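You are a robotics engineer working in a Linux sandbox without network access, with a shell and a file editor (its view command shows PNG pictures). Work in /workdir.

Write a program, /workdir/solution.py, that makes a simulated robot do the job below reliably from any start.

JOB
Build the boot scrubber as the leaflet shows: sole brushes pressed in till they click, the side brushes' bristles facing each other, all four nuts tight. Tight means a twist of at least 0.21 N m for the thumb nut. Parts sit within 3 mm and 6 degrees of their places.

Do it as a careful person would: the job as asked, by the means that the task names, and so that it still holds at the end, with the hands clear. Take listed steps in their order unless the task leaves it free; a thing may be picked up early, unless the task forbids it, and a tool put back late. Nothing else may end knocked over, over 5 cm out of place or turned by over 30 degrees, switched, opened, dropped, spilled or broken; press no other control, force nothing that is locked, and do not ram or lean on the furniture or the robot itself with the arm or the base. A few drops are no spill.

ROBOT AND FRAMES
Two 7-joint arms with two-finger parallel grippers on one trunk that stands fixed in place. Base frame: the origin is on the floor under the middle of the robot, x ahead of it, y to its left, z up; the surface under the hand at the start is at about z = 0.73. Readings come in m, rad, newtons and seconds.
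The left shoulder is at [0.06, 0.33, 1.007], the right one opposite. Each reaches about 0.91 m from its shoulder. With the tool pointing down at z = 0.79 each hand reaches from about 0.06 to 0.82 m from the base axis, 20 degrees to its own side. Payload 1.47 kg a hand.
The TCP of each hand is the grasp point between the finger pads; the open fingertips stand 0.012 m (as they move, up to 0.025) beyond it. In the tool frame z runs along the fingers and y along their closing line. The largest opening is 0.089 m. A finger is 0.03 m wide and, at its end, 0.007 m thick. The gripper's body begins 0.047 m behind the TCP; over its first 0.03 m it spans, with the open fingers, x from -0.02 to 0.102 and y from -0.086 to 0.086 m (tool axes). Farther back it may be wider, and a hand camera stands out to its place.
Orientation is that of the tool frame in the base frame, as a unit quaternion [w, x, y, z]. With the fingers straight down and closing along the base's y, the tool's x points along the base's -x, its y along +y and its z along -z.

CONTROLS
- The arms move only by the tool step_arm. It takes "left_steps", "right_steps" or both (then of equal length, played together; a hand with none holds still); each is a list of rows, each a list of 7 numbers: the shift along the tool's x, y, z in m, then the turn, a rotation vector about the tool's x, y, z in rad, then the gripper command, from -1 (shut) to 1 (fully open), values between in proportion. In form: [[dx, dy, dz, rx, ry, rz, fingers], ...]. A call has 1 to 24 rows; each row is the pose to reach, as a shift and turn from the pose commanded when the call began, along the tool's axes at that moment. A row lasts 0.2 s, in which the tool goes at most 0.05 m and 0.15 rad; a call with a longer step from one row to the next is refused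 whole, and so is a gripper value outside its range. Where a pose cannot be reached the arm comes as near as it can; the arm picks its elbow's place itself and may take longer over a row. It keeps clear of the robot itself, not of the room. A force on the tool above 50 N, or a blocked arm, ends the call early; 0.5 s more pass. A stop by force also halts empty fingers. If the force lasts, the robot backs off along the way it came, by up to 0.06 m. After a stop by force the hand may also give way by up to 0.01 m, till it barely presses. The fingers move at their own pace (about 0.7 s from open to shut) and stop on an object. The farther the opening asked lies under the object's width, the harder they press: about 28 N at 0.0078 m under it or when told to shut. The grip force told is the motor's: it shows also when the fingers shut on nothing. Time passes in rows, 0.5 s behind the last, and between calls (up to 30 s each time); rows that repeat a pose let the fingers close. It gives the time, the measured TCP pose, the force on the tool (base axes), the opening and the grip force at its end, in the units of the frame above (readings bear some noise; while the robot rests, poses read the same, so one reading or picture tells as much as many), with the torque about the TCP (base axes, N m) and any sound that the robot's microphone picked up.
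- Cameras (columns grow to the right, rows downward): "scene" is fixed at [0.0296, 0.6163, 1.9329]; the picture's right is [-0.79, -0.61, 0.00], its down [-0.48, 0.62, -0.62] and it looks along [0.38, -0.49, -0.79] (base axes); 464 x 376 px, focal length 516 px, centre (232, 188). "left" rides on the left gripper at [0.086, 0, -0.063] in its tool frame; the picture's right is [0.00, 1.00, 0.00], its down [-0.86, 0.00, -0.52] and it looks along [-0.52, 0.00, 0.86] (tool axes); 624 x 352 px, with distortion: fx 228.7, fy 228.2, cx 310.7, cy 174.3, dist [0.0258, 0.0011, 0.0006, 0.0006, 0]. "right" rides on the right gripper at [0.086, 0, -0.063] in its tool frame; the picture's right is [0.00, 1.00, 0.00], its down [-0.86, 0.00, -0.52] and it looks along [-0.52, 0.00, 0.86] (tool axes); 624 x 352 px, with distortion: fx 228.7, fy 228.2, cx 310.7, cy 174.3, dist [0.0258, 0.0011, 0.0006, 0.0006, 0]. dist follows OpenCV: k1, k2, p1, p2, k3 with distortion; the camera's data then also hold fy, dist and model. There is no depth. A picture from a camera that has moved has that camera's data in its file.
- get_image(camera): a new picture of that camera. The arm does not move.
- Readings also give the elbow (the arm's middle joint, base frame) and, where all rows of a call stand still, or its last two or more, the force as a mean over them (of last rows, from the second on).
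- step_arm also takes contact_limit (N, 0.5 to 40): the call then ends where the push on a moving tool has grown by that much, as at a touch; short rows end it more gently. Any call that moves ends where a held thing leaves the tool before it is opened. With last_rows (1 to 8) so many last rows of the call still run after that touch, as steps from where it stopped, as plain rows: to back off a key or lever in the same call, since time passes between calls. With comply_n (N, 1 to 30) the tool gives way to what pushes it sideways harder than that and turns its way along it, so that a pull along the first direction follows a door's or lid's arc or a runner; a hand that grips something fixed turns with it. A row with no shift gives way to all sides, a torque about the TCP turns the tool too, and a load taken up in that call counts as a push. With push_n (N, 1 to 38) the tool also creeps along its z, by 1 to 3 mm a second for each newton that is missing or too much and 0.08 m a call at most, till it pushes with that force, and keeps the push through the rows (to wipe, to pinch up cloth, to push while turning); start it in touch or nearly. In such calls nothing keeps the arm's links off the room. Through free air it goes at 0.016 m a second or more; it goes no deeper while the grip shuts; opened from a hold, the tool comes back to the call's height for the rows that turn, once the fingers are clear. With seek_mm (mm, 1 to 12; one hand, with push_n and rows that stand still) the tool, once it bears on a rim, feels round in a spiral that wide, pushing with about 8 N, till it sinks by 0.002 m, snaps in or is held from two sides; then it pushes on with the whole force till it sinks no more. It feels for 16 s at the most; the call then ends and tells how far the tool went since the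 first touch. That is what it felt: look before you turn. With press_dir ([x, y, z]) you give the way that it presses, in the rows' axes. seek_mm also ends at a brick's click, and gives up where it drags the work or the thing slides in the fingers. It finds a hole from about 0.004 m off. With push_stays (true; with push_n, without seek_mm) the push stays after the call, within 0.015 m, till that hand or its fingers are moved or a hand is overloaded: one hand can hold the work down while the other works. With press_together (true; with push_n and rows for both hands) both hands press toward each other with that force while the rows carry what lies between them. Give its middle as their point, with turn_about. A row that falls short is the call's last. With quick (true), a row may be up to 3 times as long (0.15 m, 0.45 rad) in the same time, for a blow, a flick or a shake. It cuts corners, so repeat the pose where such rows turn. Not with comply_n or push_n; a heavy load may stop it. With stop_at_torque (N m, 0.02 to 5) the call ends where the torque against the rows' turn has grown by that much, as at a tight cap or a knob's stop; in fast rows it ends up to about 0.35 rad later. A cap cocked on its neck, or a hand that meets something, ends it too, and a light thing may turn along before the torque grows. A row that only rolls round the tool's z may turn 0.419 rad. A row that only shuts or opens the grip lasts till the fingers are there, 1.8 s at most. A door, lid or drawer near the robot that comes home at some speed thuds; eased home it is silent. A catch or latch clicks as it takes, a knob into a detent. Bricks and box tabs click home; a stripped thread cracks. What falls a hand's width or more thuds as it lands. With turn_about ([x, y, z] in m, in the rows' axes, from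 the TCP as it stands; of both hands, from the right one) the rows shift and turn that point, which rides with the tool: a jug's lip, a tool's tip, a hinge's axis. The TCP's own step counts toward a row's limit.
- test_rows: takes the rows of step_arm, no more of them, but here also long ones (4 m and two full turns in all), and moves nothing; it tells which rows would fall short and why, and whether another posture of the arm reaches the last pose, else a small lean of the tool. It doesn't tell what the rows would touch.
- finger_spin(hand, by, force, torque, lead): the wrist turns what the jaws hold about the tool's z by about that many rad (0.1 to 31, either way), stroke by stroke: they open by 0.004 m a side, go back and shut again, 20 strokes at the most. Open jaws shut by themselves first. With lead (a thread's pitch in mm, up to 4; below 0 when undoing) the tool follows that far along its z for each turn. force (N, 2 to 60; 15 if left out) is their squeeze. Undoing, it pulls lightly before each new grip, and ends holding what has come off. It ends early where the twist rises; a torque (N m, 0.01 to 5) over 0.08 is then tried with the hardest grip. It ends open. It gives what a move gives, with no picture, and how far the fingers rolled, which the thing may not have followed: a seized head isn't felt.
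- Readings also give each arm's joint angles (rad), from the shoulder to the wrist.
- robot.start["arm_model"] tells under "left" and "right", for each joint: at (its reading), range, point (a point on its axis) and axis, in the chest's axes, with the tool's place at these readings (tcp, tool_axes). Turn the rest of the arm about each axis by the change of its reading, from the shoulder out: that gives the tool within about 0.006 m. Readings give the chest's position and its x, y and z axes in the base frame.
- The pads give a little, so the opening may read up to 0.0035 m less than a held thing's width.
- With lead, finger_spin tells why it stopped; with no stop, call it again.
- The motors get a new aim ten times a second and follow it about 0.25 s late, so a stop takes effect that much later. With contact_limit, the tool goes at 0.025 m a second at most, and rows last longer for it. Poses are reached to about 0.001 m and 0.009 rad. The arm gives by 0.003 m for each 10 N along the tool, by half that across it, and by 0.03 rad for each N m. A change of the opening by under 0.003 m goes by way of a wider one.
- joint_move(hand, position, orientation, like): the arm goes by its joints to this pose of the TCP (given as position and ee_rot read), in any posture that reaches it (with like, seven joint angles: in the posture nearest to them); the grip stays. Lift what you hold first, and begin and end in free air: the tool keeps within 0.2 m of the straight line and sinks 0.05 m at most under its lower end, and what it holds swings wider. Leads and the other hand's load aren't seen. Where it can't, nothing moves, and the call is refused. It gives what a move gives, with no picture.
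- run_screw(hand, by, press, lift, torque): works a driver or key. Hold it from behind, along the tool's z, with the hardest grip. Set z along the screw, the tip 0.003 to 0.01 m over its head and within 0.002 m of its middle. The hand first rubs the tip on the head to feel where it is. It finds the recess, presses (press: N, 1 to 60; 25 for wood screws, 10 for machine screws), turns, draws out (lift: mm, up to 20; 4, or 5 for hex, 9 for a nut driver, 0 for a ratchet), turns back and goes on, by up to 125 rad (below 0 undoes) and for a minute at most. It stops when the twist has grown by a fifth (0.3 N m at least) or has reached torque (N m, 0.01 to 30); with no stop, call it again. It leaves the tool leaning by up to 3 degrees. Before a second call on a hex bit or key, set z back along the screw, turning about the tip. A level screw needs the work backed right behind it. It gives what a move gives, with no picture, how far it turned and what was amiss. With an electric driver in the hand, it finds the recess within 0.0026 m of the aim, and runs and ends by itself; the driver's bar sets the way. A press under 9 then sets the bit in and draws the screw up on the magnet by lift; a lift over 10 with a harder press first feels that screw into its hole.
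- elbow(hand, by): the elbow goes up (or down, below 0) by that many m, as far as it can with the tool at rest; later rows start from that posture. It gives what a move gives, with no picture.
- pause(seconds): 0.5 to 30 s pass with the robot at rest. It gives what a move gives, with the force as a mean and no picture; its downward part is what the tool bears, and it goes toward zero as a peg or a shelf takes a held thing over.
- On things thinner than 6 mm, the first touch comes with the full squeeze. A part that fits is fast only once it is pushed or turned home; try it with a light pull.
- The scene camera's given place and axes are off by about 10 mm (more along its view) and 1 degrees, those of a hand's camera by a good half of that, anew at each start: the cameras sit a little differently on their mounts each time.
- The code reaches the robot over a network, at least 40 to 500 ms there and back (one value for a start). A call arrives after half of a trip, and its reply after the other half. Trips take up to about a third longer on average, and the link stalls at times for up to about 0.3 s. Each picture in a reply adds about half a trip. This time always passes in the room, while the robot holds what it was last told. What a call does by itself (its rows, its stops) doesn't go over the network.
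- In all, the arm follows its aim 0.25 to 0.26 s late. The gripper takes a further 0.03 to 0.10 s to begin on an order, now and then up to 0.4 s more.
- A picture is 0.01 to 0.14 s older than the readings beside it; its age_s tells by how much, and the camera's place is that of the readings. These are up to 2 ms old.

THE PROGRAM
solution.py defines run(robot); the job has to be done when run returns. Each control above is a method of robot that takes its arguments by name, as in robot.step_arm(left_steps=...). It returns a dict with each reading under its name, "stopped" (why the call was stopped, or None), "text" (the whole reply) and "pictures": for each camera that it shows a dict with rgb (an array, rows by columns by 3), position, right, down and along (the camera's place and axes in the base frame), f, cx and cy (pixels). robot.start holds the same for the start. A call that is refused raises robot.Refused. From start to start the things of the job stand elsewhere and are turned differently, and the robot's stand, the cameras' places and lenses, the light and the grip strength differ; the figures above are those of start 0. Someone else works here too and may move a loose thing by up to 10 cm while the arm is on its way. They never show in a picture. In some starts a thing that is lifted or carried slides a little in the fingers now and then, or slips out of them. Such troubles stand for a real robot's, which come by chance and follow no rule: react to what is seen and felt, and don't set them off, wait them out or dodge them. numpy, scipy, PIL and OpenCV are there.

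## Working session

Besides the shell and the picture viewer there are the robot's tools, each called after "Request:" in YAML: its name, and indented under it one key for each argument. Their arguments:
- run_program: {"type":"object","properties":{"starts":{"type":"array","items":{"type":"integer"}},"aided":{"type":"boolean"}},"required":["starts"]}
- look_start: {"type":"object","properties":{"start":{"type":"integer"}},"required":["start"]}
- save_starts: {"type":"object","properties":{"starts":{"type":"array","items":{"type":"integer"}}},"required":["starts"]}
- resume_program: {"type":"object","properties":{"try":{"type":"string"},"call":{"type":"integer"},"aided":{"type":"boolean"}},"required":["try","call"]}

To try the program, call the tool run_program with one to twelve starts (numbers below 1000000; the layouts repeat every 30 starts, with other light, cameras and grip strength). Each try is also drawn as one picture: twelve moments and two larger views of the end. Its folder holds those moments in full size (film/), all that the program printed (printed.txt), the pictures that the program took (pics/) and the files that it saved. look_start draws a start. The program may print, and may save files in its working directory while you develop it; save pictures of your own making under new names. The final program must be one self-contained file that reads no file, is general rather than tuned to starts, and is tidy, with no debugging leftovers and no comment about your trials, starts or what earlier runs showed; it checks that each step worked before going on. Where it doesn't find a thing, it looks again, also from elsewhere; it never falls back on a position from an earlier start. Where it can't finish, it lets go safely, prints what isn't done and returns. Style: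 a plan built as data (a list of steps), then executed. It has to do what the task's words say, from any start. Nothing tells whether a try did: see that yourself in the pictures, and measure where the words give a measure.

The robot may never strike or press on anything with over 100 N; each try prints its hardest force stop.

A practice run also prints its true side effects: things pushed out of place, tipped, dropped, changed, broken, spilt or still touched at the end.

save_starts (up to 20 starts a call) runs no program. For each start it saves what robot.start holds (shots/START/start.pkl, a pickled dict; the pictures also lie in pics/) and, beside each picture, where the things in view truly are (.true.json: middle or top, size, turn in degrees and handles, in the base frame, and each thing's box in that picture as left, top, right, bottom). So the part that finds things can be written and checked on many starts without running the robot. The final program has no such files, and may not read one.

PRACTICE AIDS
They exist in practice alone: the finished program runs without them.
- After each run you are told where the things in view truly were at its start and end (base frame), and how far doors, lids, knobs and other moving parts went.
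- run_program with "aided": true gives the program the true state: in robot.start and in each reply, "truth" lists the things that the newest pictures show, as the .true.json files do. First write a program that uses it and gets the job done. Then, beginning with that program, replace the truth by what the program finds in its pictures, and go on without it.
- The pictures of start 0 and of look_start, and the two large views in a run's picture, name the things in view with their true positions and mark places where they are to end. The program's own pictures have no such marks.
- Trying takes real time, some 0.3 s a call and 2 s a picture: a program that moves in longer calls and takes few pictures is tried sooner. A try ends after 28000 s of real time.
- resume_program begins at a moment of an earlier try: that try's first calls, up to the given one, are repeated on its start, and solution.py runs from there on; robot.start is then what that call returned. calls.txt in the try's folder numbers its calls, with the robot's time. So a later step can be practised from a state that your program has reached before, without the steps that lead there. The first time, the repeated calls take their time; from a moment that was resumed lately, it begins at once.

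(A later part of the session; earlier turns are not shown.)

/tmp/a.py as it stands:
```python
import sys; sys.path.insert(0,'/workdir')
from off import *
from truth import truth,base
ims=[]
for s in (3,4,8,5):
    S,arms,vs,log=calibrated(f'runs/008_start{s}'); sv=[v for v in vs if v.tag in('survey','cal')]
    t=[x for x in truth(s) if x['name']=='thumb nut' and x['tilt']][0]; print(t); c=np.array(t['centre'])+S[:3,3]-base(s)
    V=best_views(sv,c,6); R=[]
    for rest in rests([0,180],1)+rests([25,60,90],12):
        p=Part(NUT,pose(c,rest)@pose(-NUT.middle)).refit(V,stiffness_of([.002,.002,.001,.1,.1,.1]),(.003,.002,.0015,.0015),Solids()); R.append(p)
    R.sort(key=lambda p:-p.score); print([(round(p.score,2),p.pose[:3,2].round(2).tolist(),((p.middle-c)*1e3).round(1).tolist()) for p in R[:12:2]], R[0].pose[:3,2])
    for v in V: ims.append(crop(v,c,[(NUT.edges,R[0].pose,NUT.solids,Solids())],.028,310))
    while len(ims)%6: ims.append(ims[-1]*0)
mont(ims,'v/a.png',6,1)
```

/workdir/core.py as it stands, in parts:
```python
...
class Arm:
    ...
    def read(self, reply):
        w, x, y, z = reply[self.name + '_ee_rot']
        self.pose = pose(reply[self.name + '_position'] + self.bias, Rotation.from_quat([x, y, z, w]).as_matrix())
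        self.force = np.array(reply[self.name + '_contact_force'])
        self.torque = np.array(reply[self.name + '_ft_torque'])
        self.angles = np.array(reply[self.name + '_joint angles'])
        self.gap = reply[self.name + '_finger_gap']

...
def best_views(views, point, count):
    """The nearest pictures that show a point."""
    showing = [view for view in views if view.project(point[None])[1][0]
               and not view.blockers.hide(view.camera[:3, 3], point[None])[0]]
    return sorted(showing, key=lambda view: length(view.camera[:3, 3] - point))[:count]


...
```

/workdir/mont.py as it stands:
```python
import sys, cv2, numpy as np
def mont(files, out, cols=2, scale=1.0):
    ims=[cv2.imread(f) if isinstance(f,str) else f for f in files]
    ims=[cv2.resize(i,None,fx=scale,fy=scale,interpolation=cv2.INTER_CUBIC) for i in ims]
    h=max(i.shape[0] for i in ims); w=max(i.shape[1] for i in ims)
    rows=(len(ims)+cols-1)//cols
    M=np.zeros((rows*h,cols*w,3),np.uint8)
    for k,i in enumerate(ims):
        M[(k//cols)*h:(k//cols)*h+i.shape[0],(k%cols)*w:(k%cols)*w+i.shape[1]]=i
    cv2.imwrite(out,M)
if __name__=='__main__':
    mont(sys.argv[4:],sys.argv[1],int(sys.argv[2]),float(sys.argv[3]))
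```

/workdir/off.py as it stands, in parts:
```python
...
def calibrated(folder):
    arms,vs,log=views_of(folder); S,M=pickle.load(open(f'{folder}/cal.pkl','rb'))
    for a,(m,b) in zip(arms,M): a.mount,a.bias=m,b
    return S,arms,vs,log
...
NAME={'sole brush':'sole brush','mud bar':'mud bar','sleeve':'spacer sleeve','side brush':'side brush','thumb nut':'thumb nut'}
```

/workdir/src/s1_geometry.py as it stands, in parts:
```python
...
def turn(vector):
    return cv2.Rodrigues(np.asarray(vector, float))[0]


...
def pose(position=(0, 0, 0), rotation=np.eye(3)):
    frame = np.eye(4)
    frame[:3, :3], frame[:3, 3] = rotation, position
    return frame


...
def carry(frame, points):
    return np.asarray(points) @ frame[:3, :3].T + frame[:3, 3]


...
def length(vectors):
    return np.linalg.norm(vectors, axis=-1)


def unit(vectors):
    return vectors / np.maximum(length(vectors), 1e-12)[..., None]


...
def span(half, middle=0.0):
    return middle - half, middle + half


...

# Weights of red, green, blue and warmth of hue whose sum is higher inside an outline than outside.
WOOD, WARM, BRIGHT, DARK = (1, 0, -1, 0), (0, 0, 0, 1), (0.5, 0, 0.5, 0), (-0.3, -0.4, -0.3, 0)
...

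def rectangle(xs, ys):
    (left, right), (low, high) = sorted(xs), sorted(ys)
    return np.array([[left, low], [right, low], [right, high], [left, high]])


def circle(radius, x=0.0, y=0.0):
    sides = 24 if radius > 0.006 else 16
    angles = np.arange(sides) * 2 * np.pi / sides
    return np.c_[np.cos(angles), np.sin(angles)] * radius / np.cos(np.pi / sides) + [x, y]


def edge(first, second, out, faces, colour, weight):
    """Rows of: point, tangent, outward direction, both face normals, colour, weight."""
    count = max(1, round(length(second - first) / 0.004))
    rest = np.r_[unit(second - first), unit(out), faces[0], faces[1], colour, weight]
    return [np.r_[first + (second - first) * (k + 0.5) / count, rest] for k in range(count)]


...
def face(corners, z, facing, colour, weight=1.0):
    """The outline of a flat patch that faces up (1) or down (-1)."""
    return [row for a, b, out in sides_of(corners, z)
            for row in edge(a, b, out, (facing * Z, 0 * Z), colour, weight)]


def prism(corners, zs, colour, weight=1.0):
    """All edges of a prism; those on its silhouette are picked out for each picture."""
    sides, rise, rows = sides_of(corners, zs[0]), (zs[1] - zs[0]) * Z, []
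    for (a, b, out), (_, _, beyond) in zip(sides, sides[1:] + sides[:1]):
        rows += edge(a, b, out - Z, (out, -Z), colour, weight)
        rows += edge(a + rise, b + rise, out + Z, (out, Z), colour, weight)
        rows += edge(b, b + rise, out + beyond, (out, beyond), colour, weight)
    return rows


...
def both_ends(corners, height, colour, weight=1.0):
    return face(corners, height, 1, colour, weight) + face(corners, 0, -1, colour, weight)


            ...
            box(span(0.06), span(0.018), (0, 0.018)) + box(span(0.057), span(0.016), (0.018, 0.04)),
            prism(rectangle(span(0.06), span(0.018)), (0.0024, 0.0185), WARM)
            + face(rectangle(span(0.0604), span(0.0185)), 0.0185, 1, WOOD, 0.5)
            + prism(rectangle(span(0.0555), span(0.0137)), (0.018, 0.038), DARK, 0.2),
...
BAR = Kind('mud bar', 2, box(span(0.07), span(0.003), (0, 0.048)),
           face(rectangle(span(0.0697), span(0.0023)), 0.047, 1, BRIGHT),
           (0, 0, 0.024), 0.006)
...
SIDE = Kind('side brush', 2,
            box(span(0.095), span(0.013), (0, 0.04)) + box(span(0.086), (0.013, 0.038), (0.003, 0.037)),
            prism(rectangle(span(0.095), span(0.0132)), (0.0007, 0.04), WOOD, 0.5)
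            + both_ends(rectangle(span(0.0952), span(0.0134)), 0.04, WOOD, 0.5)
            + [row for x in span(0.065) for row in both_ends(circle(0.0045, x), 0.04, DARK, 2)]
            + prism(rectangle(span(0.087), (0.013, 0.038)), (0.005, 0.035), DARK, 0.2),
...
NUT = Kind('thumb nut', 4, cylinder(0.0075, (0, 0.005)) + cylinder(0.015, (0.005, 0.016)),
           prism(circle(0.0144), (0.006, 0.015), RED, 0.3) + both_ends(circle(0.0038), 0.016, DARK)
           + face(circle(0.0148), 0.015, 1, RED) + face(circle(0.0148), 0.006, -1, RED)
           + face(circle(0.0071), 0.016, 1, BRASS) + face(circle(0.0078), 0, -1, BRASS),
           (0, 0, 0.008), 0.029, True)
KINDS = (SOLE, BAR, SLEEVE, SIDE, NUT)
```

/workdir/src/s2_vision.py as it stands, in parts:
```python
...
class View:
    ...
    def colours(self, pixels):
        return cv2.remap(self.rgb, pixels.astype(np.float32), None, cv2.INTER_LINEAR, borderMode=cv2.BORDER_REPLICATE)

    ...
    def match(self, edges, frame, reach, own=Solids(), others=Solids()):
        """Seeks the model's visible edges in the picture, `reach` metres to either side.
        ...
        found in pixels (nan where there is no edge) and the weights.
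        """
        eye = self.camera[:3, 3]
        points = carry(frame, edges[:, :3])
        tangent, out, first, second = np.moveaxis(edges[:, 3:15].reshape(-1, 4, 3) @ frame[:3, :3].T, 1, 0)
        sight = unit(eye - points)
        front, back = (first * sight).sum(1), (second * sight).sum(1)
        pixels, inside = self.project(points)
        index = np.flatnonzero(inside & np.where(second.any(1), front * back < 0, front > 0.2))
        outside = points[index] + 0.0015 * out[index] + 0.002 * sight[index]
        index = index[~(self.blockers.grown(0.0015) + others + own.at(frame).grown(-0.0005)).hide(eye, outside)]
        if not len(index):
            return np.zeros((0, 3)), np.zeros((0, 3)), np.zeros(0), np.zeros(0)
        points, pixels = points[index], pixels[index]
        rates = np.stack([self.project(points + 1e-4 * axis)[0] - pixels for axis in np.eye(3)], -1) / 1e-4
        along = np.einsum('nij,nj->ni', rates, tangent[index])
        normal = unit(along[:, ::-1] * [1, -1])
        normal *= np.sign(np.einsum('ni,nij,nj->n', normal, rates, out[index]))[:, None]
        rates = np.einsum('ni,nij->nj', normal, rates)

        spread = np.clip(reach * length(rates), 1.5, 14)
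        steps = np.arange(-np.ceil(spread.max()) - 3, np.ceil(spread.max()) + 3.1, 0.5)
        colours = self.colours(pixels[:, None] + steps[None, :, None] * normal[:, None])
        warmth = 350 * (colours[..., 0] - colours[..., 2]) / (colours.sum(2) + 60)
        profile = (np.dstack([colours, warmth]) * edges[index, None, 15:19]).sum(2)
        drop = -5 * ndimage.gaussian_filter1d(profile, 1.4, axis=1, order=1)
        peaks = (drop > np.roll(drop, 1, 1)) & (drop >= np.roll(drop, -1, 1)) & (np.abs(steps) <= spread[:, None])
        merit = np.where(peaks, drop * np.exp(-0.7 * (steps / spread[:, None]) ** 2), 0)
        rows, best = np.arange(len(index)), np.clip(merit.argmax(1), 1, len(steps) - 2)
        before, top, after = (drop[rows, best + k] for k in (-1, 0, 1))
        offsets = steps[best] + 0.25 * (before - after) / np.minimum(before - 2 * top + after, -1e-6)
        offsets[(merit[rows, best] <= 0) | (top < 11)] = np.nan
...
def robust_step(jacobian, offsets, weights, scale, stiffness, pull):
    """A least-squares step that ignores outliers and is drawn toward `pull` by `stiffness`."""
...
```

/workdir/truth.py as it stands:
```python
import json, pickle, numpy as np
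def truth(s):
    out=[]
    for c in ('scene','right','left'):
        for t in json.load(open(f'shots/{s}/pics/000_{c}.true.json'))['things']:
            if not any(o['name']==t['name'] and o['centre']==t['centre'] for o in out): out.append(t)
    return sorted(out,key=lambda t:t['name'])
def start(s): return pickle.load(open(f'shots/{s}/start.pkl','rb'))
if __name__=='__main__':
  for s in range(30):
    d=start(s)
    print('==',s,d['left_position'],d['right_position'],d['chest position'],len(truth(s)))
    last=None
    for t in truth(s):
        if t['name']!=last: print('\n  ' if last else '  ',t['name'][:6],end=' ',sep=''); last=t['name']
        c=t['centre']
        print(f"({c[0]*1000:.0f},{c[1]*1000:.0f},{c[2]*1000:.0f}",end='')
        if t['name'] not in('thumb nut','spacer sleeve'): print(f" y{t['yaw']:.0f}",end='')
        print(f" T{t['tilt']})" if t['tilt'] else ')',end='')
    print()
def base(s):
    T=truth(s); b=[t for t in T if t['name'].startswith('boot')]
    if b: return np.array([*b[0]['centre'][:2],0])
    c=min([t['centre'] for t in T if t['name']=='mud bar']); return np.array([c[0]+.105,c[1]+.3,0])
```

View /workdir/v/a.png

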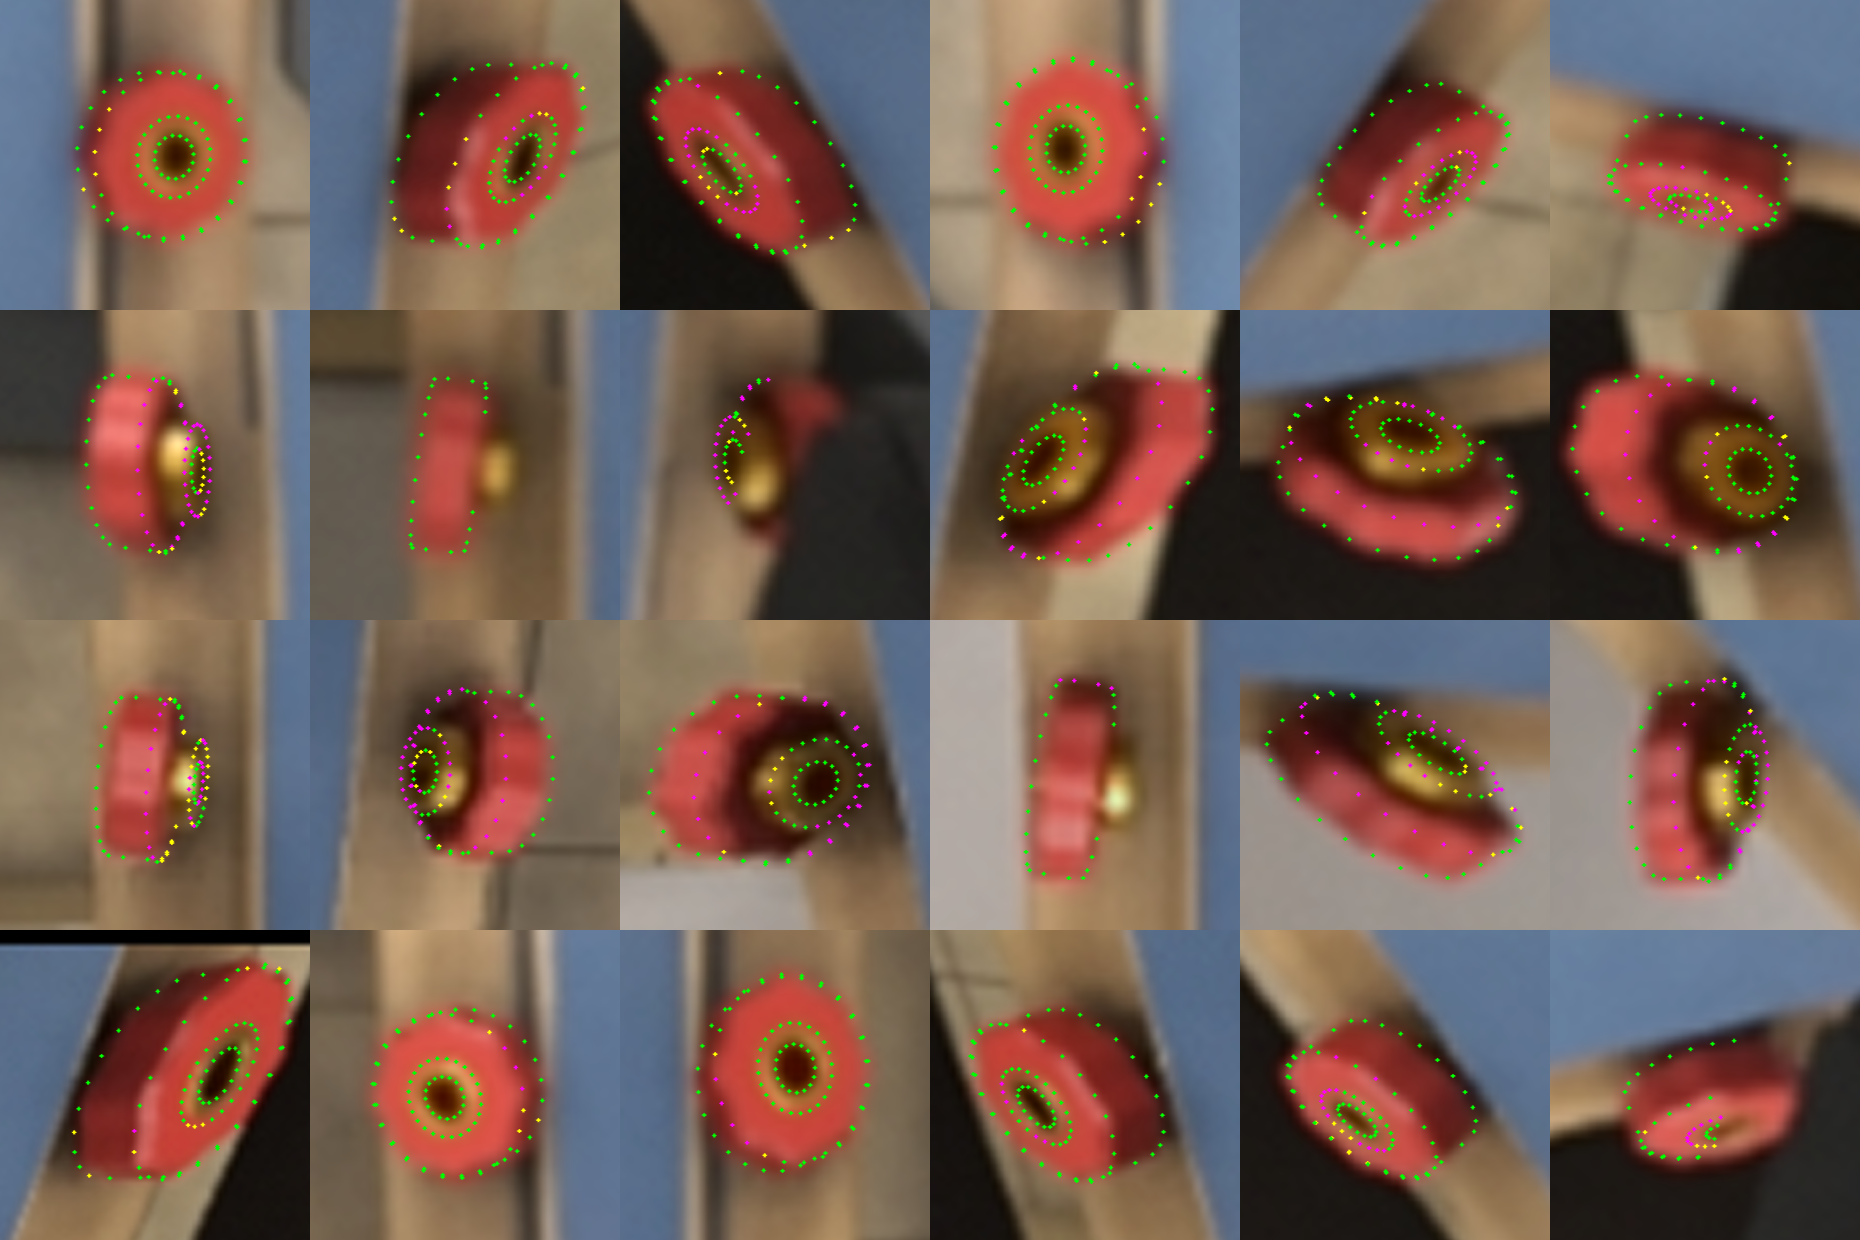

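```bash
cd /workdir; python - <<'E'
s=open('src/s1_geometry.py').read()
i=s.index('# Weights of red'); j=s.index('def rectangle')
s=s[:i]+'''# Weights of red, green and blue whose sum is higher inside an outline than outside it;
# a 1 at the end asks for the hue alone, whatever the shade.
BRIGHT, DARK, GREEN = (0.5, 0, 0.5, 0), (-0.3, -0.4, -0.3, 0), (0, 1, -1, 0)
WOOD, WOOD_HUE = (1, 0, -1, 0), (1, 0, -1, 1)
RED, RED_HUE, BRASS_HUE = (1, 0, 0, 0), (1, -1, 0, 1), (-1, 1, 0, 1)


'''+s[j:]
s=s.replace('''def edge(first, second, out, faces, colour, weight):
    """Rows of: point, tangent, outward direction, both face normals, colour, weight."""
    count = max(1, round(length(second - first) / 0.004))
    rest = np.r_[unit(second - first), unit(out), faces[0], faces[1], colour, weight]''','''def edge(first, second, out, faces, colour, weight, crease=False):
    """Rows of: point, tangent, outward direction, both face normals, colour, weight, crease."""
    count = max(1, round(length(second - first) / 0.004))
    rest = np.r_[unit(second - first), unit(out), faces[0], faces[1], colour, weight, crease]''')
s=s.replace('''def prism(corners, zs, colour, weight=1.0):
    """All edges of a prism; those on its silhouette are picked out for each picture."""''','''def prism(corners, zs, colour, weight=1.0, crease=False):
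    """A prism's edges, which count on its silhouette, or as creases between a lit and a shaded face."""''')
s=s.replace("(out, -Z), colour, weight)","(out, -Z), colour, weight, crease)").replace("(out, Z), colour, weight)","(out, Z), colour, weight, crease)").replace("(out, beyond), colour, weight)","(out, beyond), colour, weight, crease)")
s=s.replace("(0.0024, 0.0185), WARM)","(0.0024, 0.0185), WOOD_HUE)")
s=s.replace("+ face(rectangle(span(0.0604), span(0.0185)), 0.0185, 1, WOOD, 0.5)","+ prism(rectangle(span(0.0604), span(0.0185)), (0.0024, 0.0185), WOOD, 0.5, crease=True)")
s=s.replace("(0.0007, 0.04), WOOD, 0.5)","(0.0007, 0.04), WOOD)")
s=s.replace("+ both_ends(rectangle(span(0.0952), span(0.0134)), 0.04, WOOD, 0.5)","+ prism(rectangle(span(0.0952), span(0.0134)), (0, 0.04), WOOD, 0.5, crease=True)")
i=s.index("           prism(circle(0.0144)"); j=s.index("           (0, 0, 0.008)")
s=s[:i]+'''           prism(circle(0.0146), (0.0055, 0.0155), RED_HUE)
           + prism(circle(0.0146), (0.0055, 0.0155), RED, 0.5, crease=True)
           + face(circle(0.0071), 0.016, 1, BRASS_HUE) + both_ends(circle(0.0038), 0.016, DARK)
           + prism(circle(0.0075), (0, 0.005), BRASS_HUE, 0.5),
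'''+s[j:]
open('src/s1_geometry.py','w').write(s)
s=open('src/s2_vision.py').read()
s=s.replace('''        index = np.flatnonzero(inside & np.where(second.any(1), front * back < 0, front > 0.2))
        outside = points[index] + 0.0015 * out[index] + 0.002 * sight[index]
''','''        crease, lighter = edges[:, 20] > 0, first[:, 2] - second[:, 2]
        shows = np.where(crease, (np.minimum(front, back) > 0.2) & (np.abs(lighter) > 0.6),
                         np.where(second.any(1), front * back < 0, front > 0.2))
        index = np.flatnonzero(inside & shows)
        outside = points[index] + 0.0015 * out[index] + 0.002 * sight[index]
        out = np.where(crease[:, None], (second - first) * lighter[:, None], out)
''')
i=s.index("        warmth = 350"); j=s.index("        drop = ")
s=s[:i]+'''        profile = (colours * edges[index, None, 15:18]).sum(2) * (350 / (colours.sum(2) + 60)) ** edges[index, 18:19]
'''+s[j:]
open('src/s2_vision.py','w').write(s)
E
python /tmp/a.py
cat > t_reg.py <<'E'
from off import *
from truth import truth,base
import sys
D={}
for s in range(0,12):
    S,arms,vs,log=calibrated(f'runs/008_start{s}'); sv=[v for v in vs if v.tag in('survey','cal')]
    for k in [k for k in KINDS if k.name[:4] in sys.argv[1:]]:
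      E=k.edges; key=[(round(float(e[2]),4) if abs(e[5])<.5 else 'vert',tuple(e[15:].tolist()),bool(e[12:15].any()),('x' if abs(e[6])>abs(e[7]) else 'y+' if e[7]>0 else 'y-') if not k.is_round else round(float(np.hypot(*e[:2])),3)) for e in E]
      for t in [x for x in truth(s) if x['name']==NAME[k.name] and not x['tilt']]:
        T=pose(np.array(t['centre'])+S[:3,3]-base(s),turn(Z*np.radians(t['yaw']-(90 if k is SIDE or (k is BAR and t['size'][1]>.1) else 0))))@pose(-k.middle)
        for v in best_views(sv,np.array(t['centre']),5):
            for g in set(key):
                Eg=E[[q==g for q in key]]; P,r,o,w=v.match(Eg,T,.003,k.solids)
                if not len(P): continue
                idx=length(P[:,None]-carry(T,Eg[:,:3])[None]).argmin(1); out=unit(Eg[idx,6:9]*[1,1,0])@T[:3,:3].T
                D.setdefault((k.name,)+g,[]).append(np.c_[(r*out).sum(1),r[:,2],o])
for g,L in sorted(D.items(),key=str):
    A=np.concatenate(L); st=robust_step(A[:,:2],A[:,2],np.ones(len(A)),.6,np.eye(2)*1e4,np.zeros(2)); res=A[:,2]-A[:,:2]@st
    print(g[0],g[1],np.array(g[2]),g[3:],'n',len(A),'found %.2f'%np.mean(~np.isnan(res)),'out,z',(st*1e3).round(1),'mad %.2f'%np.nanmedian(np.abs(res)))
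E
python t_reg.py thum side sole | grep -v vert
```

```text
{'name': 'thumb nut', 'centre': [0.339, 0.087, 0.74], 'size': [0.03, 0.03, 0.016], 'yaw': -69.0, 'tilt': 25, 'foot_top_z': [0.725, 0.756], 'box': [283, 245, 291, 255]}
[(0.69, [-0.43, -0.0, 0.9], [0.4, -0.2, 0.8]), (0.68, [-0.42, 0.03, 0.91], [0.3, -0.4, 0.8]), (0.65, [-0.38, 0.11, 0.92], [0.1, -1.0, 1.0]), (0.46, [-0.13, 0.27, 0.95], [-1.2, -1.3, -1.1]), (0.44, [0.0, 0.25, 0.97], [-1.5, -1.1, -1.2]), (0.43, [0.04, -0.23, 0.97], [-1.7, 0.9, -1.0])] [-0.4266 -0.0008  0.9044]
{'name': 'thumb nut', 'centre': [0.232, -0.303, 0.744], 'size': [0.03, 0.03, 0.016], 'yaw': -97.0, 'tilt': 90, 'foot_top_z': [0.724, 0.763], 'box': [318, 207, 330, 215]}
[(0.56, [-1.0, 0.08, 0.03], [-0.7, -0.0, 0.4]), (0.4, [-0.97, -0.23, -0.04], [0.7, -0.1, 0.9]), (0.34, [0.6, 0.06, 0.8], [-3.0, 0.4, 0.2]), (0.32, [-0.51, -0.86, -0.07], [-2.5, 1.3, 0.8]), (0.28, [0.45, -0.24, 0.86], [-1.9, 0.6, 0.4]), (0.27, [0.28, 0.37, 0.89], [-0.4, 0.5, 0.8])] [-0.9967  0.0764  0.0264]
{'name': 'thumb nut', 'centre': [0.334, -0.525, 0.744], 'size': [0.03, 0.03, 0.016], 'yaw': -98.0, 'tilt': 90, 'foot_top_z': [0.724, 0.763], 'box': [328, 169, 337, 176]}
[(0.63, [-1.0, 0.08, -0.03], [0.3, -0.5, 0.3]), (0.5, [-0.97, -0.2, -0.1], [1.4, -1.3, 0.4]), (0.38, [0.98, 0.04, 0.2], [-2.2, -0.8, -0.3]), (0.34, [0.87, 0.3, 0.4], [0.9, -1.3, 0.1]), (0.33, [0.23, 0.33, 0.92], [0.7, -0.9, -0.6]), (0.32, [0.92, 0.4, 0.05], [-0.1, -2.3, 0.4])] [-0.9959  0.0844 -0.0326]
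{'name': 'thumb nut', 'centre': [0.237, -0.178, 0.74], 'size': [0.03, 0.03, 0.016], 'yaw': 74.0, 'tilt': 21, 'foot_top_z': [0.726, 0.755], 'box': [217, 274, 230, 287]}
[(0.76, [-0.37, 0.01, 0.93], [0.1, -0.9, 0.2]), (0.76, [-0.35, -0.03, 0.94], [-0.1, -0.6, 0.2]), (0.74, [-0.34, 0.11, 0.93], [-0.0, -1.5, 0.5]), (0.58, [-0.11, -0.05, 0.99], [-1.3, -0.7, -0.9]), (0.48, [0.19, 0.03, 0.98], [-1.9, -1.1, -0.9]), (0.47, [0.07, 0.32, 0.94], [-1.2, -2.1, -0.7])] [-0.3734  0.013   0.9276]
side brush 0.0007 [ 1.  0. -1.  0.  1.  0.] (True, 'x') n 332 found 1.00 out,z [-0.3 -0.1] mad 0.18
side brush 0.0007 [ 1.  0. -1.  0.  1.  0.] (True, 'y+') n 59 found 0.73 out,z [-1.6 -1. ] mad 0.21
side brush 0.0007 [ 1.  0. -1.  0.  1.  0.] (True, 'y-') n 1517 found 0.99 out,z [0.  0.4] mad 0.20
side brush 0.005 [-0.3 -0.4 -0.3  0.   0.2  0. ] (True, 'x') n 236 found 0.89 out,z [1.3 3.4] mad 0.54
side brush 0.005 [-0.3 -0.4 -0.3  0.   0.2  0. ] (True, 'y+') n 1055 found 0.95 out,z [ 0.3 -1.4] mad 0.41
side brush 0.035 [-0.3 -0.4 -0.3  0.   0.2  0. ] (True, 'x') n 395 found 0.94 out,z [0.2 1.3] mad 0.53
side brush 0.035 [-0.3 -0.4 -0.3  0.   0.2  0. ] (True, 'y+') n 1581 found 0.91 out,z [-0.2 -0.5] mad 0.67
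side brush 0.035 [-0.3 -0.4 -0.3  0.   0.2  0. ] (True, 'y-') n 317 found 0.53 out,z [1.4 0.7] mad 0.63
side brush 0.04 [-0.3 -0.4 -0.3  0.   2.   0. ] (False, 'x') n 948 found 1.00 out,z [-0.   0.2] mad 0.22
side brush 0.04 [-0.3 -0.4 -0.3  0.   2.   0. ] (False, 'y+') n 475 found 1.00 out,z [-0.2  0. ] mad 0.21
side brush 0.04 [-0.3 -0.4 -0.3  0.   2.   0. ] (False, 'y-') n 472 found 1.00 out,z [0.3 0.1] mad 0.26
side brush 0.04 [ 1.   0.  -1.   0.   0.5  1. ] (True, 'x') n 172 found 0.92 out,z [0.9 1.3] mad 0.24
side brush 0.04 [ 1.   0.  -1.   0.   0.5  1. ] (True, 'y+') n 446 found 0.99 out,z [-0.2 -0.7] mad 0.36
side brush 0.04 [ 1.   0.  -1.   0.   0.5  1. ] (True, 'y-') n 1218 found 0.99 out,z [0.7 1.1] mad 0.23
side brush 0.04 [ 1.  0. -1.  0.  1.  0.] (True, 'x') n 471 found 0.93 out,z [ 0.2 -0.1] mad 0.16
side brush 0.04 [ 1.  0. -1.  0.  1.  0.] (True, 'y+') n 1697 found 1.00 out,z [-0.1  0.3] mad 0.28
side brush 0.04 [ 1.  0. -1.  0.  1.  0.] (True, 'y-') n 1519 found 0.97 out,z [ 0.5 -0.6] mad 0.17
sole brush 0.0024 [ 1.  0. -1.  1.  1.  0.] (True, 'x') n 1067 found 0.96 out,z [-0.2 -0.2] mad 0.25
sole brush 0.0024 [ 1.  0. -1.  1.  1.  0.] (True, 'y+') n 1793 found 0.99 out,z [-0.3 -0.3] mad 0.29
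sole brush 0.0024 [ 1.  0. -1.  1.  1.  0.] (True, 'y-') n 2116 found 0.99 out,z [0.1 0.4] mad 0.21
sole brush 0.018 [-0.3 -0.4 -0.3  0.   0.2  0. ] (True, 'x') n 839 found 0.99 out,z [-0.1  0.8] mad 0.82
sole brush 0.018 [-0.3 -0.4 -0.3  0.   0.2  0. ] (True, 'y+') n 831 found 0.97 out,z [-1.2 -0.6] mad 0.97
sole brush 0.018 [-0.3 -0.4 -0.3  0.   0.2  0. ] (True, 'y-') n 812 found 0.98 out,z [-0.4  1.3] mad 0.62
sole brush 0.0185 [ 1.   0.  -1.   0.   0.5  1. ] (True, 'x') n 710 found 0.76 out,z [0.6 0.8] mad 0.30
sole brush 0.0185 [ 1.   0.  -1.   0.   0.5  1. ] (True, 'y+') n 1118 found 0.91 out,z [0.9 1.3] mad 0.27
sole brush 0.0185 [ 1.   0.  -1.   0.   0.5  1. ] (True, 'y-') n 1241 found 0.77 out,z [0.4 0.1] mad 0.25
sole brush 0.0185 [ 1.  0. -1.  1.  1.  0.] (True, 'x') n 679 found 0.98 out,z [0.6 0.1] mad 0.33
sole brush 0.0185 [ 1.  0. -1.  1.  1.  0.] (True, 'y+') n 1009 found 0.99 out,z [ 0.5 -0.1] mad 0.30
sole brush 0.0185 [ 1.  0. -1.  1.  1.  0.] (True, 'y-') n 1214 found 0.98 out,z [ 0.6 -0. ] mad 0.39
sole brush 0.038 [-0.3 -0.4 -0.3  0.   0.2  0. ] (True, 'x') n 1077 found 0.96 out,z [0.1 0.2] mad 0.66
sole brush 0.038 [-0.3 -0.4 -0.3  0.   0.2  0. ] (True, 'y+') n 2603 found 0.96 out,z [ 0.4 -0.5] mad 0.66
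sole brush 0.038 [-0.3 -0.4 -0.3  0.   0.2  0. ] (True, 'y-') n 2353 found 0.94 out,z [ 0.4 -0.6] mad 0.63
thumb nut 0.0 [-1.   1.   0.   1.   0.5  0. ] (True, 0.007) n 216 found 0.01 out,z [-1.6 -4. ] mad 0.33
thumb nut 0.0 [-1.   1.   0.   1.   0.5  0. ] (True, 0.008) n 295 found 0.02 out,z [ 0.7 -1. ] mad 0.58
thumb nut 0.0055 [ 1. -1.  0.  1.  1.  0.] (True, 0.015) n 2415 found 0.92 out,z [-0.2  1.1] mad 0.36
thumb nut 0.0155 [ 1. -1.  0.  1.  1.  0.] (True, 0.015) n 2619 found 0.99 out,z [ 0.4 -0.9] mad 0.33
thumb nut 0.0155 [1.  0.  0.  0.  0.5 1. ] (True, 0.015) n 1666 found 0.96 out,z [-0.3 -1.1] mad 0.34
thumb nut 0.016 [-0.3 -0.4 -0.3  0.   1.   0. ] (False, 0.004) n 3389 found 0.99 out,z [0.  0.2] mad 0.21
thumb nut 0.016 [-1.  1.  0.  1.  1.  0.] (False, 0.007) n 5073 found 0.96 out,z [-0.3  0.1] mad 0.19
```

```bash
cd /workdir; ls runs; ls runs/007_start4 runs/006_start*/ | head -40; grep -h -i -E "stopped|heard|seek|spin|rolled" runs/00[4-7]*/printed.txt | cut -c1-330 | sed -E 's/[-0-9.]+/#/g' | sort | uniq -c | sort -rn | head -40; grep -n -A12 -E "def (seek|spin|nut|place|touch)" lib1.py | head -120
```

```text
003_start20
004_start0
005_start0
005_start17
005_start8
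006_start0
007_start19
007_start24
007_start28
007_start4
008_start0
008_start1
008_start10
008_start11
008_start2
008_start3
008_start4
008_start5
008_start6
008_start7
008_start8
008_start9
runs/006_start0/:
calls.txt
film
film.png
g0.pkl
g1.pkl
g2.pkl
g3.pkl
g4.pkl
pics
printed.txt
s0.pkl
s1.pkl
s2.pkl
s3.pkl
s4.pkl
s5.pkl
solution.py

runs/007_start4:
bar-0.035_0.pkl
bar-0.035_1.pkl
bar-0.035_2.pkl
bar-0.035_3.pkl
bar-0.035_4.pkl
bar-0.105_0.pkl
bar-0.105_1.pkl
bar-0.105_2.pkl
bar-0.105_3.pkl
bar-0.105_4.pkl
calls.txt
film
film.png
pics
printed.txt
sole-0.085_0.pkl
sole-0.085_1.pkl
sole-0.085_2.pkl
sole-0.085_3.pkl
sole0.085_0.pkl
      9     >> stopped in row # (left hand): the force on the tool changed by as much as was asked; the commanded pose now lies on the row's line, as far along as the tool got
      8     >> fingers rolled: # | strokes: #
      7     >> stopped in row # (right hand): the force on the tool changed by as much as was asked; the commanded pose now lies on the row's line, as far along as the tool got
      5 stopped in row # (right hand): the arm was blocked (forearm on something outside); the commanded pose is now the measured one
      4     >> the right tool went since the first touch: [#, #, #] | stopped in row # (right hand): it sank and bears again, or is held from two sides; the commanded pose is now the measured one
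      3     >> the left tool went since the first touch: [#, #, #] | heard: snap | stopped in row # (left hand): it sank and bears again, or is held from two sides; the commanded pose is now the measured one
      3     >> fingers rolled: # | strokes: # | stopped: the twist at the wrist rose to the torque asked for
      2 # spin r t=# p=[ # #  #] F=[# # #] M=[#, #, #] gap=# gf=#
      2 # spin r t=# p=[ #   #  #] F=[# # #] M=[#, #, #] gap=# gf=#
      2 # seek r t=# p=[ # #  #] F=[ # # #] M=[#, #, #] gap=# gf=#
      2     >> stopped in row # (right hand): the held thing left the tool; the commanded pose is now the measured one
      1 snap keys # ['stopped', 'text', 'taken', 'truth', 'pictures']
      1 go right n=# wall=# clk=# p=[ # #  #] err=[ # #  #] rerr=[# # # ] F=[ # #  #] gap=# q=[ #  # #  # #  #   #] stop=stopped in row # (right hand): the arm was blocked (forearm on something outside); the commanded pose is now the measured one pi
      1 go right n=# wall=# clk=# p=[ # #  #] err=[ # #  #] rerr=[#  #  #] F=[ # #  # ] gap=# q=[ # # #  # #  #  #] stop=stopped in row # (right hand): the arm was blocked (forearm on something outside); the commanded pose is now the measured one pi
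      1 go right n=# wall=# clk=# p=[ # #  #] err=[ # #   #] rerr=[#   #     #] F=[#  # #] gap=# q=[ # # #  # #  #  #] stop=stopped in row # (right hand): the arm was blocked (forearm on something outside); the commanded pose is now the measured one pic
      1 go right n=# wall=# clk=# p=[ # #  #] err=[  # #   #] rerr=[# # #] F=[ # #  #] gap=# q=[ # # #  # #  #  #] stop=stopped in row # (right hand): the arm was blocked (forearm on something outside); the commanded pose is now the measured one p
      1 go right n=# wall=# clk=# p=[ #  #  #] err=[ # #  #] rerr=[#    #  #] F=[#  # #] gap=# q=[ # # #  # #  #  #] stop=stopped in row # (right hand): the arm was blocked (forearm on something outside); the commanded pose is now the measured one pi
      1 ['stopped', 'text', 'clock', 'left_position', 'left_ee_rot', 'left_contact_force', 'left_ft_torque', 'left_finger_gap', 'left_grip_force', 'left_joint angles', 'left_elbow', 'right_position', 'right_ee_rot', 'right_contact_force', 'right_ft_torque', 'right_finger_gap', 'right_grip_force', 'right_joint angles', 'right_elbow', "le
      1 # spin r t=# p=[# # #] F=[#  # #] M=[#, #, #] gap=# gf=#
      1 # spin r t=# p=[# # #] F=[ #  # #] M=[#, #, #] gap=# gf=#
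      1 # spin r t=# p=[#  # #] F=[ # #  #] M=[#, #, #] gap=# gf=#
      1 # spin r t=# p=[#  #  #] F=[#  #  # ] M=[#, #, #] gap=# gf=#
      1 # spin r t=# p=[ # #  #] F=[# #  #] M=[#, #, #] gap=# gf=#
      1 # spin r t=# p=[ #   #  #] F=[#  #  #] M=[#, #, #] gap=# gf=#
      1 # spin r t=# p=[ #   #  #] F=[ #  # #] M=[#, #, #] gap=# gf=#
      1 # spin r t=# p=[ #   #  # ] F=[# # #] M=[#, #, #] gap=# gf=#
      1 # seek r t=# p=[# # #] F=[#  #  #] M=[#, #, #] gap=# gf=#
      1 # seek r t=# p=[# # #] F=[ # #  #] M=[#, #, #] gap=# gf=#
      1 # seek r t=# p=[ # #  #] F=[# # #] M=[#, #, #] gap=# gf=#
      1 # seek l t=# p=[# # #] F=[#  # #] M=[#, #, #] gap=# gf=#
      1 # seek l t=# p=[# # #] F=[ #   # #] M=[#, #, #] gap=# gf=#
      1 # seek l t=# p=[ # #  #] F=[#  #  #] M=[#, #, #] gap=# gf=#
      1 # seek l t=# p=[ # #  #] F=[#   # #] M=[#, #, #] gap=# gf=#
      1 # seek l t=# p=[ #  #  #] F=[ # #  #] M=[#, #, #] gap=# gf=#
      1 # seek l t=# p=[ #  #  #] F=[ #  # #] M=[#, #, #] gap=# gf=#
      1     >> the left tool went since the first touch: [#, #, #] | stopped in row # (left hand): it sank and bears again, or is held from two sides; the commanded pose is now the measured one
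      1     >> heard: snap | stopped in row # (left hand): the force on the tool changed by as much as was asked; the commanded pose now lies on the row's line, as far along as the tool got
      1     >> heard: snap
      1     >> fingers rolled: # | strokes: # | stopped: the jaws are shut, and hold nothing
```

```bash
cd /workdir; grep -h -A1 -E " (spin|seek|touch) " runs/005_start*/printed.txt runs/006*/printed.txt runs/004*/printed.txt| cut -c1-220 | head -70; grep -h -E "seek_mm|finger_spin" runs/00[4-7]*/solution.py | sort -u | cut -c1-260; grep -h "snap keys\|'stopped', 'text'" runs/*/printed.txt | cut -c1-900; ls runs/007_start4/pics | head; wc -l runs/007_start4/calls.txt; tail -5 runs/007_start4/calls.txt | cut -c1-200; cat t_leaf.py | head -30
```

```text
                R.step([[0,0,0,0,0,0,-1]]*3,'seek',push_n=6,seek_mm=3); print('   over top',(R.p-p)*1e3)
                r=R.take(robot.finger_spin(hand='right',by=(6.3 if j==0 else 25),torque=0.3,lead=1.25)); R.rep('spin'); print('   over top',(R.p-p)*1e3,R.q); R.snap(f'nut{k}_s{j}')
        a.step([[0,0,0,0,0,0,-1]]*3,'seek',push_n=push,seek_mm=seek,press_dir=dirn); print('   over seat',(a.p-p)*1e3)
['stopped', 'text', 'clock', 'left_position', 'left_ee_rot', 'left_contact_force', 'left_ft_torque', 'left_finger_gap', 'left_grip_force', 'left_joint angles', 'left_elbow', 'right_position', 'right_ee_rot', 'right_contact_force', 'right_ft_torque', 'right_finger_gap', 'right_grip_force', 'right_joint angles', 'right_elbow', "left joints allow a turn about the tool's z of", 'chest position', 'chest axes', 'truth', 'pictures']
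snap keys 1.3 ['stopped', 'text', 'taken', 'truth', 'pictures']
000_left.json
000_left.png
000_right.json
000_right.png
000_scene.json
000_scene.png
007_left.json
007_left.png
011_left.json
011_left.png
72 runs/007_start4/calls.txt
68 112.8 s step_arm
69 113.0 s get_image
70 114.7 s step_arm
71 116.4 s step_arm
72 116.7 s get_image
from geo import *
from truth import *
xr,xl,br,bl=pickle.load(open('cal0.pkl','rb'))
def ray(c,u,v):
    d=np.array(c['along'])+np.array(c['right'])*(u-c['cx'])/c['f']+np.array(c['down'])*(v-c['cy'])/c['f']; return np.array(c['position']),d
def hit(c,u,v,ax,val):
    p,d=ray(c,u,v); return p+d*(val-p[ax])/d[ax]
c=start(0)['pictures']['scene']
bl_=hit(c,195/2,503/2,2,.732); print('0 bottom left',bl_)
print('top left',hit(c,73/2,320/2,1,bl_[1]), 'top right',hit(c,319/2,75,1,bl_[1]-.40))
for z in (.85,.9,.95): print(z,hit(c,73/2,320/2,2,z),hit(c,319/2,75,2,z))
c=start(21)['pictures']['scene']
br_=hit(c,(1472-928)/2,105,2,.732); print('21 bottom right',br_)
for z in (.85,.9,.95): print(z,hit(c,(1137-928)/2,10,2,z),hit(c,(1479-928)/2,1.5,2,z))
print('wall',hit(c,(1815-928)/2,262,2,.73),hit(c,(1770-928)/2,10,2,.73))
c=start(0)['pictures']['scene']; print('wall0',hit(c,790/2,267/2,2,.73),hit(c,400/2,90/2,2,.73))
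for y in (-.62,-.66,-.7): print(hit(c,880/2,163/2,1,y),hit(c,512/2,12/2,1,y))
# leaflet bottom edge in all starts: white mask in the hand pictures, on the table plane
import cv2
from mont import mont
ims=[]
for s in range(30):
    B=base(s); c=start(s)['pictures']['scene']
    xs=np.arange(.45,-.35,-.004); ys=np.arange(.6,-.85,-.004)
    P=np.stack(np.broadcast_arrays(xs[:,None]+B[0],ys[None]+B[1],.73),-1); Q=(P-c['position'])@np.c_[c['right'],c['down'],c['along']]
    im=cv2.remap(c['rgb'][...,::-1].copy(),(Q[...,0]/Q[...,2]*c['f']+c['cx']).astype('f4'),(Q[...,1]/Q[...,2]*c['f']+c['cy']).astype('f4'),1)
    for x in (.17,.2): cv2.line(im,(0,int((.45-x)/.004)),(400,int((.45-x)/.004)),(0,0,255))
    for y in (.25,-.25,-.62): cv2.line(im,(int((.6-y)/.004),0),(int((.6-y)/.004),300),(0,0,255))
    ims.append(im)
mont(ims,'v/a.png',5,1)
```

```bash
cd /workdir; grep -h -A2 -E "(spin|seek) [rl] " runs/005_start*/printed.txt | cut -c1-200 | head -60; grep -h -B8 -A4 "finger_spin" runs/005_start0/solution.py | cut -c1-220 | tail -30
```

```text
(no output)
```

```bash
cd /workdir; for f in $(grep -l "fingers rolled" runs/*/printed.txt); do echo == $f; grep -E -A2 "spin|seek|touch" $f | cut -c1-190 | head -42; done
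```

```text
== runs/007_start19/printed.txt
25 touch l t=17.7 p=[ 0.4501 -0.0127  0.8988] F=[-1.1 -2.1 -0.9] M=[-0.03, 0.03, 0.01] gap=0.0199 gf=27.7
      err [0.1 0.3 0.8] [ 0.   5.7 -2.8]
   over seat [ 0.1     0.3    91.8328]
--
58 touch l t=36.0 p=[ 0.5805 -0.0132  0.899 ] F=[-0.9 -0.1 -0.6] M=[-0.06, -0.01, 0.04] gap=0.0189 gf=27.7
      err [ 0.5 -0.2  1. ] [-0.  -2.8 -2.8]
   over seat [ 0.5    -0.2    92.0328]
--
100 touch r t=59.2 p=[ 0.5157 -0.0251  0.8843] F=[-0.5 -0.7 -1.8] M=[-0.05, -0.01, 0.07] gap=0.0507 gf=28.1
      err [ 0.7  0.2 -0.4] [ 0.  0. -2.]
   over seat [ 0.7     0.25   45.6028]
--
142 touch r t=83.5 p=[ 0.4503 -0.013   0.8771] F=[ 0.2 -0.6  0.4] M=[-0.01, -0.01, -0.02] gap=0.0294 gf=27.9
    >> stopped in row 6 (right hand): the force on the tool changed by as much as was asked; the commanded pose now lies on the row's line, as far along as the tool got
      err [ 0.3 -0.   3.4] 
--
186 spin r t=102.8 p=[ 0.45   -0.0132  0.8759] F=[-0.7  0.1  1.2] M=[-0.01, -0.02, 0.01] gap=0.0446 gf=0.2
    >> fingers rolled: 6.301 | strokes: 3
   over top [ 0.     -0.2    -3.7826] [ 0.815  0.218 -0.14   2.047  0.042  0.881  2.241]
321 spin r t=172.8 p=[ 0.45   -0.0125  0.874 ] F=[1.1 0.1 0.6] M=[0.02, 0.01, 0.02] gap=0.0446 gf=0.0
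    >> fingers rolled: 19.373 | strokes: 7
   over top [ 0.      0.5    -5.6826] [ 0.684  0.211  0.002  2.063 -0.009  0.857  2.812]
443 spin r t=232.7 p=[ 0.45   -0.0134  0.8714] F=[-0.2 -0.6 -0.3] M=[0.02, 0.0, -0.04] gap=0.044 gf=0.0
    >> fingers rolled: 15.533 | strokes: 6
   over top [ 0.     -0.4    -8.2826] [ 0.648  0.22   0.042  2.058 -0.031  0.862  2.655]
484 spin r t=253.0 p=[ 0.4495 -0.0131  0.8714] F=[0.1 0.3 0.1] M=[-0.01, -0.03, 0.03] gap=0.0421 gf=0.0
    >> fingers rolled: 0.367 | strokes: 2 | stopped: the twist at the wrist rose to the torque asked for
   over top [-0.5    -0.1    -8.2826] [ 0.387  0.229  0.312  2.059 -0.101  0.862  0.11 ]
--
520 touch r t=272.1 p=[ 0.5802 -0.0127  0.8774] F=[ 0.1  0.1 -0.8] M=[0.03, 0.0, -0.03] gap=0.0288 gf=27.6
    >> stopped in row 6 (right hand): the force on the tool changed by as much as was asked; the commanded pose now lies on the row's line, as far along as the tool got
      err [0.2 0.3 3.7] 
--
566 spin r t=291.3 p=[ 0.5803 -0.0133  0.8775] F=[0.7 0.  1.6] M=[-0.04, 0.02, -0.04] gap=0.0428 gf=0.0
    >> fingers rolled: 6.301 | strokes: 3
   over top [ 0.3    -0.3    -2.1826] [ 0.827  0.579 -0.363  1.541  0.234  1.065  1.997]
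650 spin r t=351.4 p=[ 0.5796 -0.0132  0.8743] F=[-0.8 -0.1 -0.3] M=[-0.03, -0.02, 0.01] gap=0.0418 gf=0.0
    >> fingers rolled: 16.581 | strokes: 6
   over top [-0.4    -0.2    -5.3826] [ 0.836  0.572 -0.365  1.566  0.227  1.035  2.878]
732 spin r t=411.1 p=[ 0.58   -0.0127  0.8724] F=[ 0.  -0.2 -0.2] M=[0.0, -0.03, -0.01] gap=0.0418 gf=0.0
    >> fingers rolled: 15.882 | strokes: 6
   over top [-0.      0.3    -7.2826] [ 0.843  0.576 -0.367  1.569  0.216  1.025  3.068]
== runs/007_start24/printed.txt
27 touch l t=17.9 p=[0.453  0.0887 0.9048] F=[ 0.7  0.  -0.9] M=[0.02, 0.01, 0.01] gap=0.0194 gf=25.1
    >> stopped in row 5 (left hand): the force on the tool changed by as much as was asked; the commanded pose now lies on the row's line, as far along as the tool got
      err [1.  0.2 6.8] [ 1.4 -1.4  2.8]
--
59 seek l t=28.4 p=[0.4499 0.0878 0.8249] F=[ 0.   0.1 -0.9] M=[0.04, 0.01, 0.01] gap=0.0188 gf=25.0
    >> the left tool went since the first touch: [-0.004, -0.0003, -0.0799]
   over seat [-2.1    -0.7    17.9328]
63 grip l t=29.7 p=[0.45   0.0878 0.825 ] F=[-0.2  0.7 -0.1] M=[0.01, 0.02, -0.01] gap=0.0338 gf=0.2
--
89 touch l t=44.9 p=[0.5834 0.0877 0.9066] F=[ 0.2 -0.5  0.2] M=[0.0, -0.01, 0.01] gap=0.02 gf=25.0
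    >> stopped in row 4 (left hand): the force on the tool changed by as much as was asked; the commanded pose now lies on the row's line, as far along as the tool got
      err [ 1.4 -0.8  8.6] [-1.4  1.4  0. ]
--
118 seek l t=55.4 p=[0.5802 0.0885 0.8264] F=[-0.8  0.1 -0.2] M=[0.05, -0.01, 0.01] gap=0.02 gf=25.0
    >> the left tool went since the first touch: [-0.0034, 0.0008, -0.0802]
   over seat [-1.8     0.     19.4328]
122 grip l t=56.7 p=[0.5803 0.0885 0.8265] F=[ 0.3  0.6 -0.3] M=[0.03, -0.02, -0.01] gap=0.0339 gf=0.0
--
156 touch r t=76.7 p=[0.5168 0.0865 0.8849] F=[-0.2 -0.3  0.4] M=[0.02, -0.05, -0.01] gap=0.0307 gf=16.0
      err [-0.2  0.4  0.2] [-2. -0.  2.]
   over seat [-0.2     0.35   46.2028]
--
195 touch r t=99.8 p=[0.4521 0.0896 0.8788] F=[ 0.5 -0.3 -0.4] M=[0.0, -0.03, 0.01] gap=0.0282 gf=24.6
    >> stopped in row 6 (right hand): the force on the tool changed by as much as was asked; the commanded pose now lies on the row's line, as far along as the tool got
      err [0.1 1.1 5.1] 
--
213 seek r t=105.1 p=[0.4501 0.0887 0.8719] F=[ 0.7 -0.7  0.9] M=[0.04, -0.01, -0.04] gap=0.0282 gf=24.6
    >> the right tool went since the first touch: [-0.0022, -0.0012, -0.0067] | stopped in row 3 (right hand): it sank and bears again, or is held from two sides; the commanded pose is now t
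   over top [-1.9     0.2    -7.7826]
266 spin r t=124.3 p=[0.4506 0.0888 0.8707] F=[ 0.3  0.5 -0.8] M=[0.01, 0.0, 0.0] gap=0.0421 gf=0.0
    >> fingers rolled: 6.301 | strokes: 3
   over top [-1.4     0.3    -8.9826] [ 1.056  0.456 -0.272  1.735  0.136  0.977  2.321]
409 spin r t=186.5 p=[0.4497 0.0882 0.8677] F=[-0.1  0.2 -0.3] M=[-0.01, 0.0, 0.01] gap=0.0421 gf=0.2
    >> fingers rolled: 16.581 | strokes: 6
   over top [ -2.3     -0.3    -11.9826] [ 1.367  0.534 -0.648  1.728  0.361  1.012  3.06 ]
564 spin r t=254.2 p=[0.451  0.0881 0.8633] F=[ 0.3 -0.6  0.1] M=[-0.01, -0.01, 0.02] gap=0.0421 gf=0.1
    >> fingers rolled: 14.975 | strokes: 7 | stopped: the twist at the wrist rose to the torque asked for
   over top [ -1.      -0.4    -16.3826] [ 1.007  0.466 -0.218  1.731  0.11   0.972  1.58 ]
--
599 touch r t=274.5 p=[0.5829 0.0888 0.8752] F=[-0.1 -0.3  1.7] M=[-0.02, 0.04, -0.03] gap=0.0002 gf=20.3
    >> stopped in row 6 (right hand): the force on the tool changed by as much as was asked; the commanded pose now lies on the row's line, as far along as the tool got
      err [0.9 0.3 1.5] 
```

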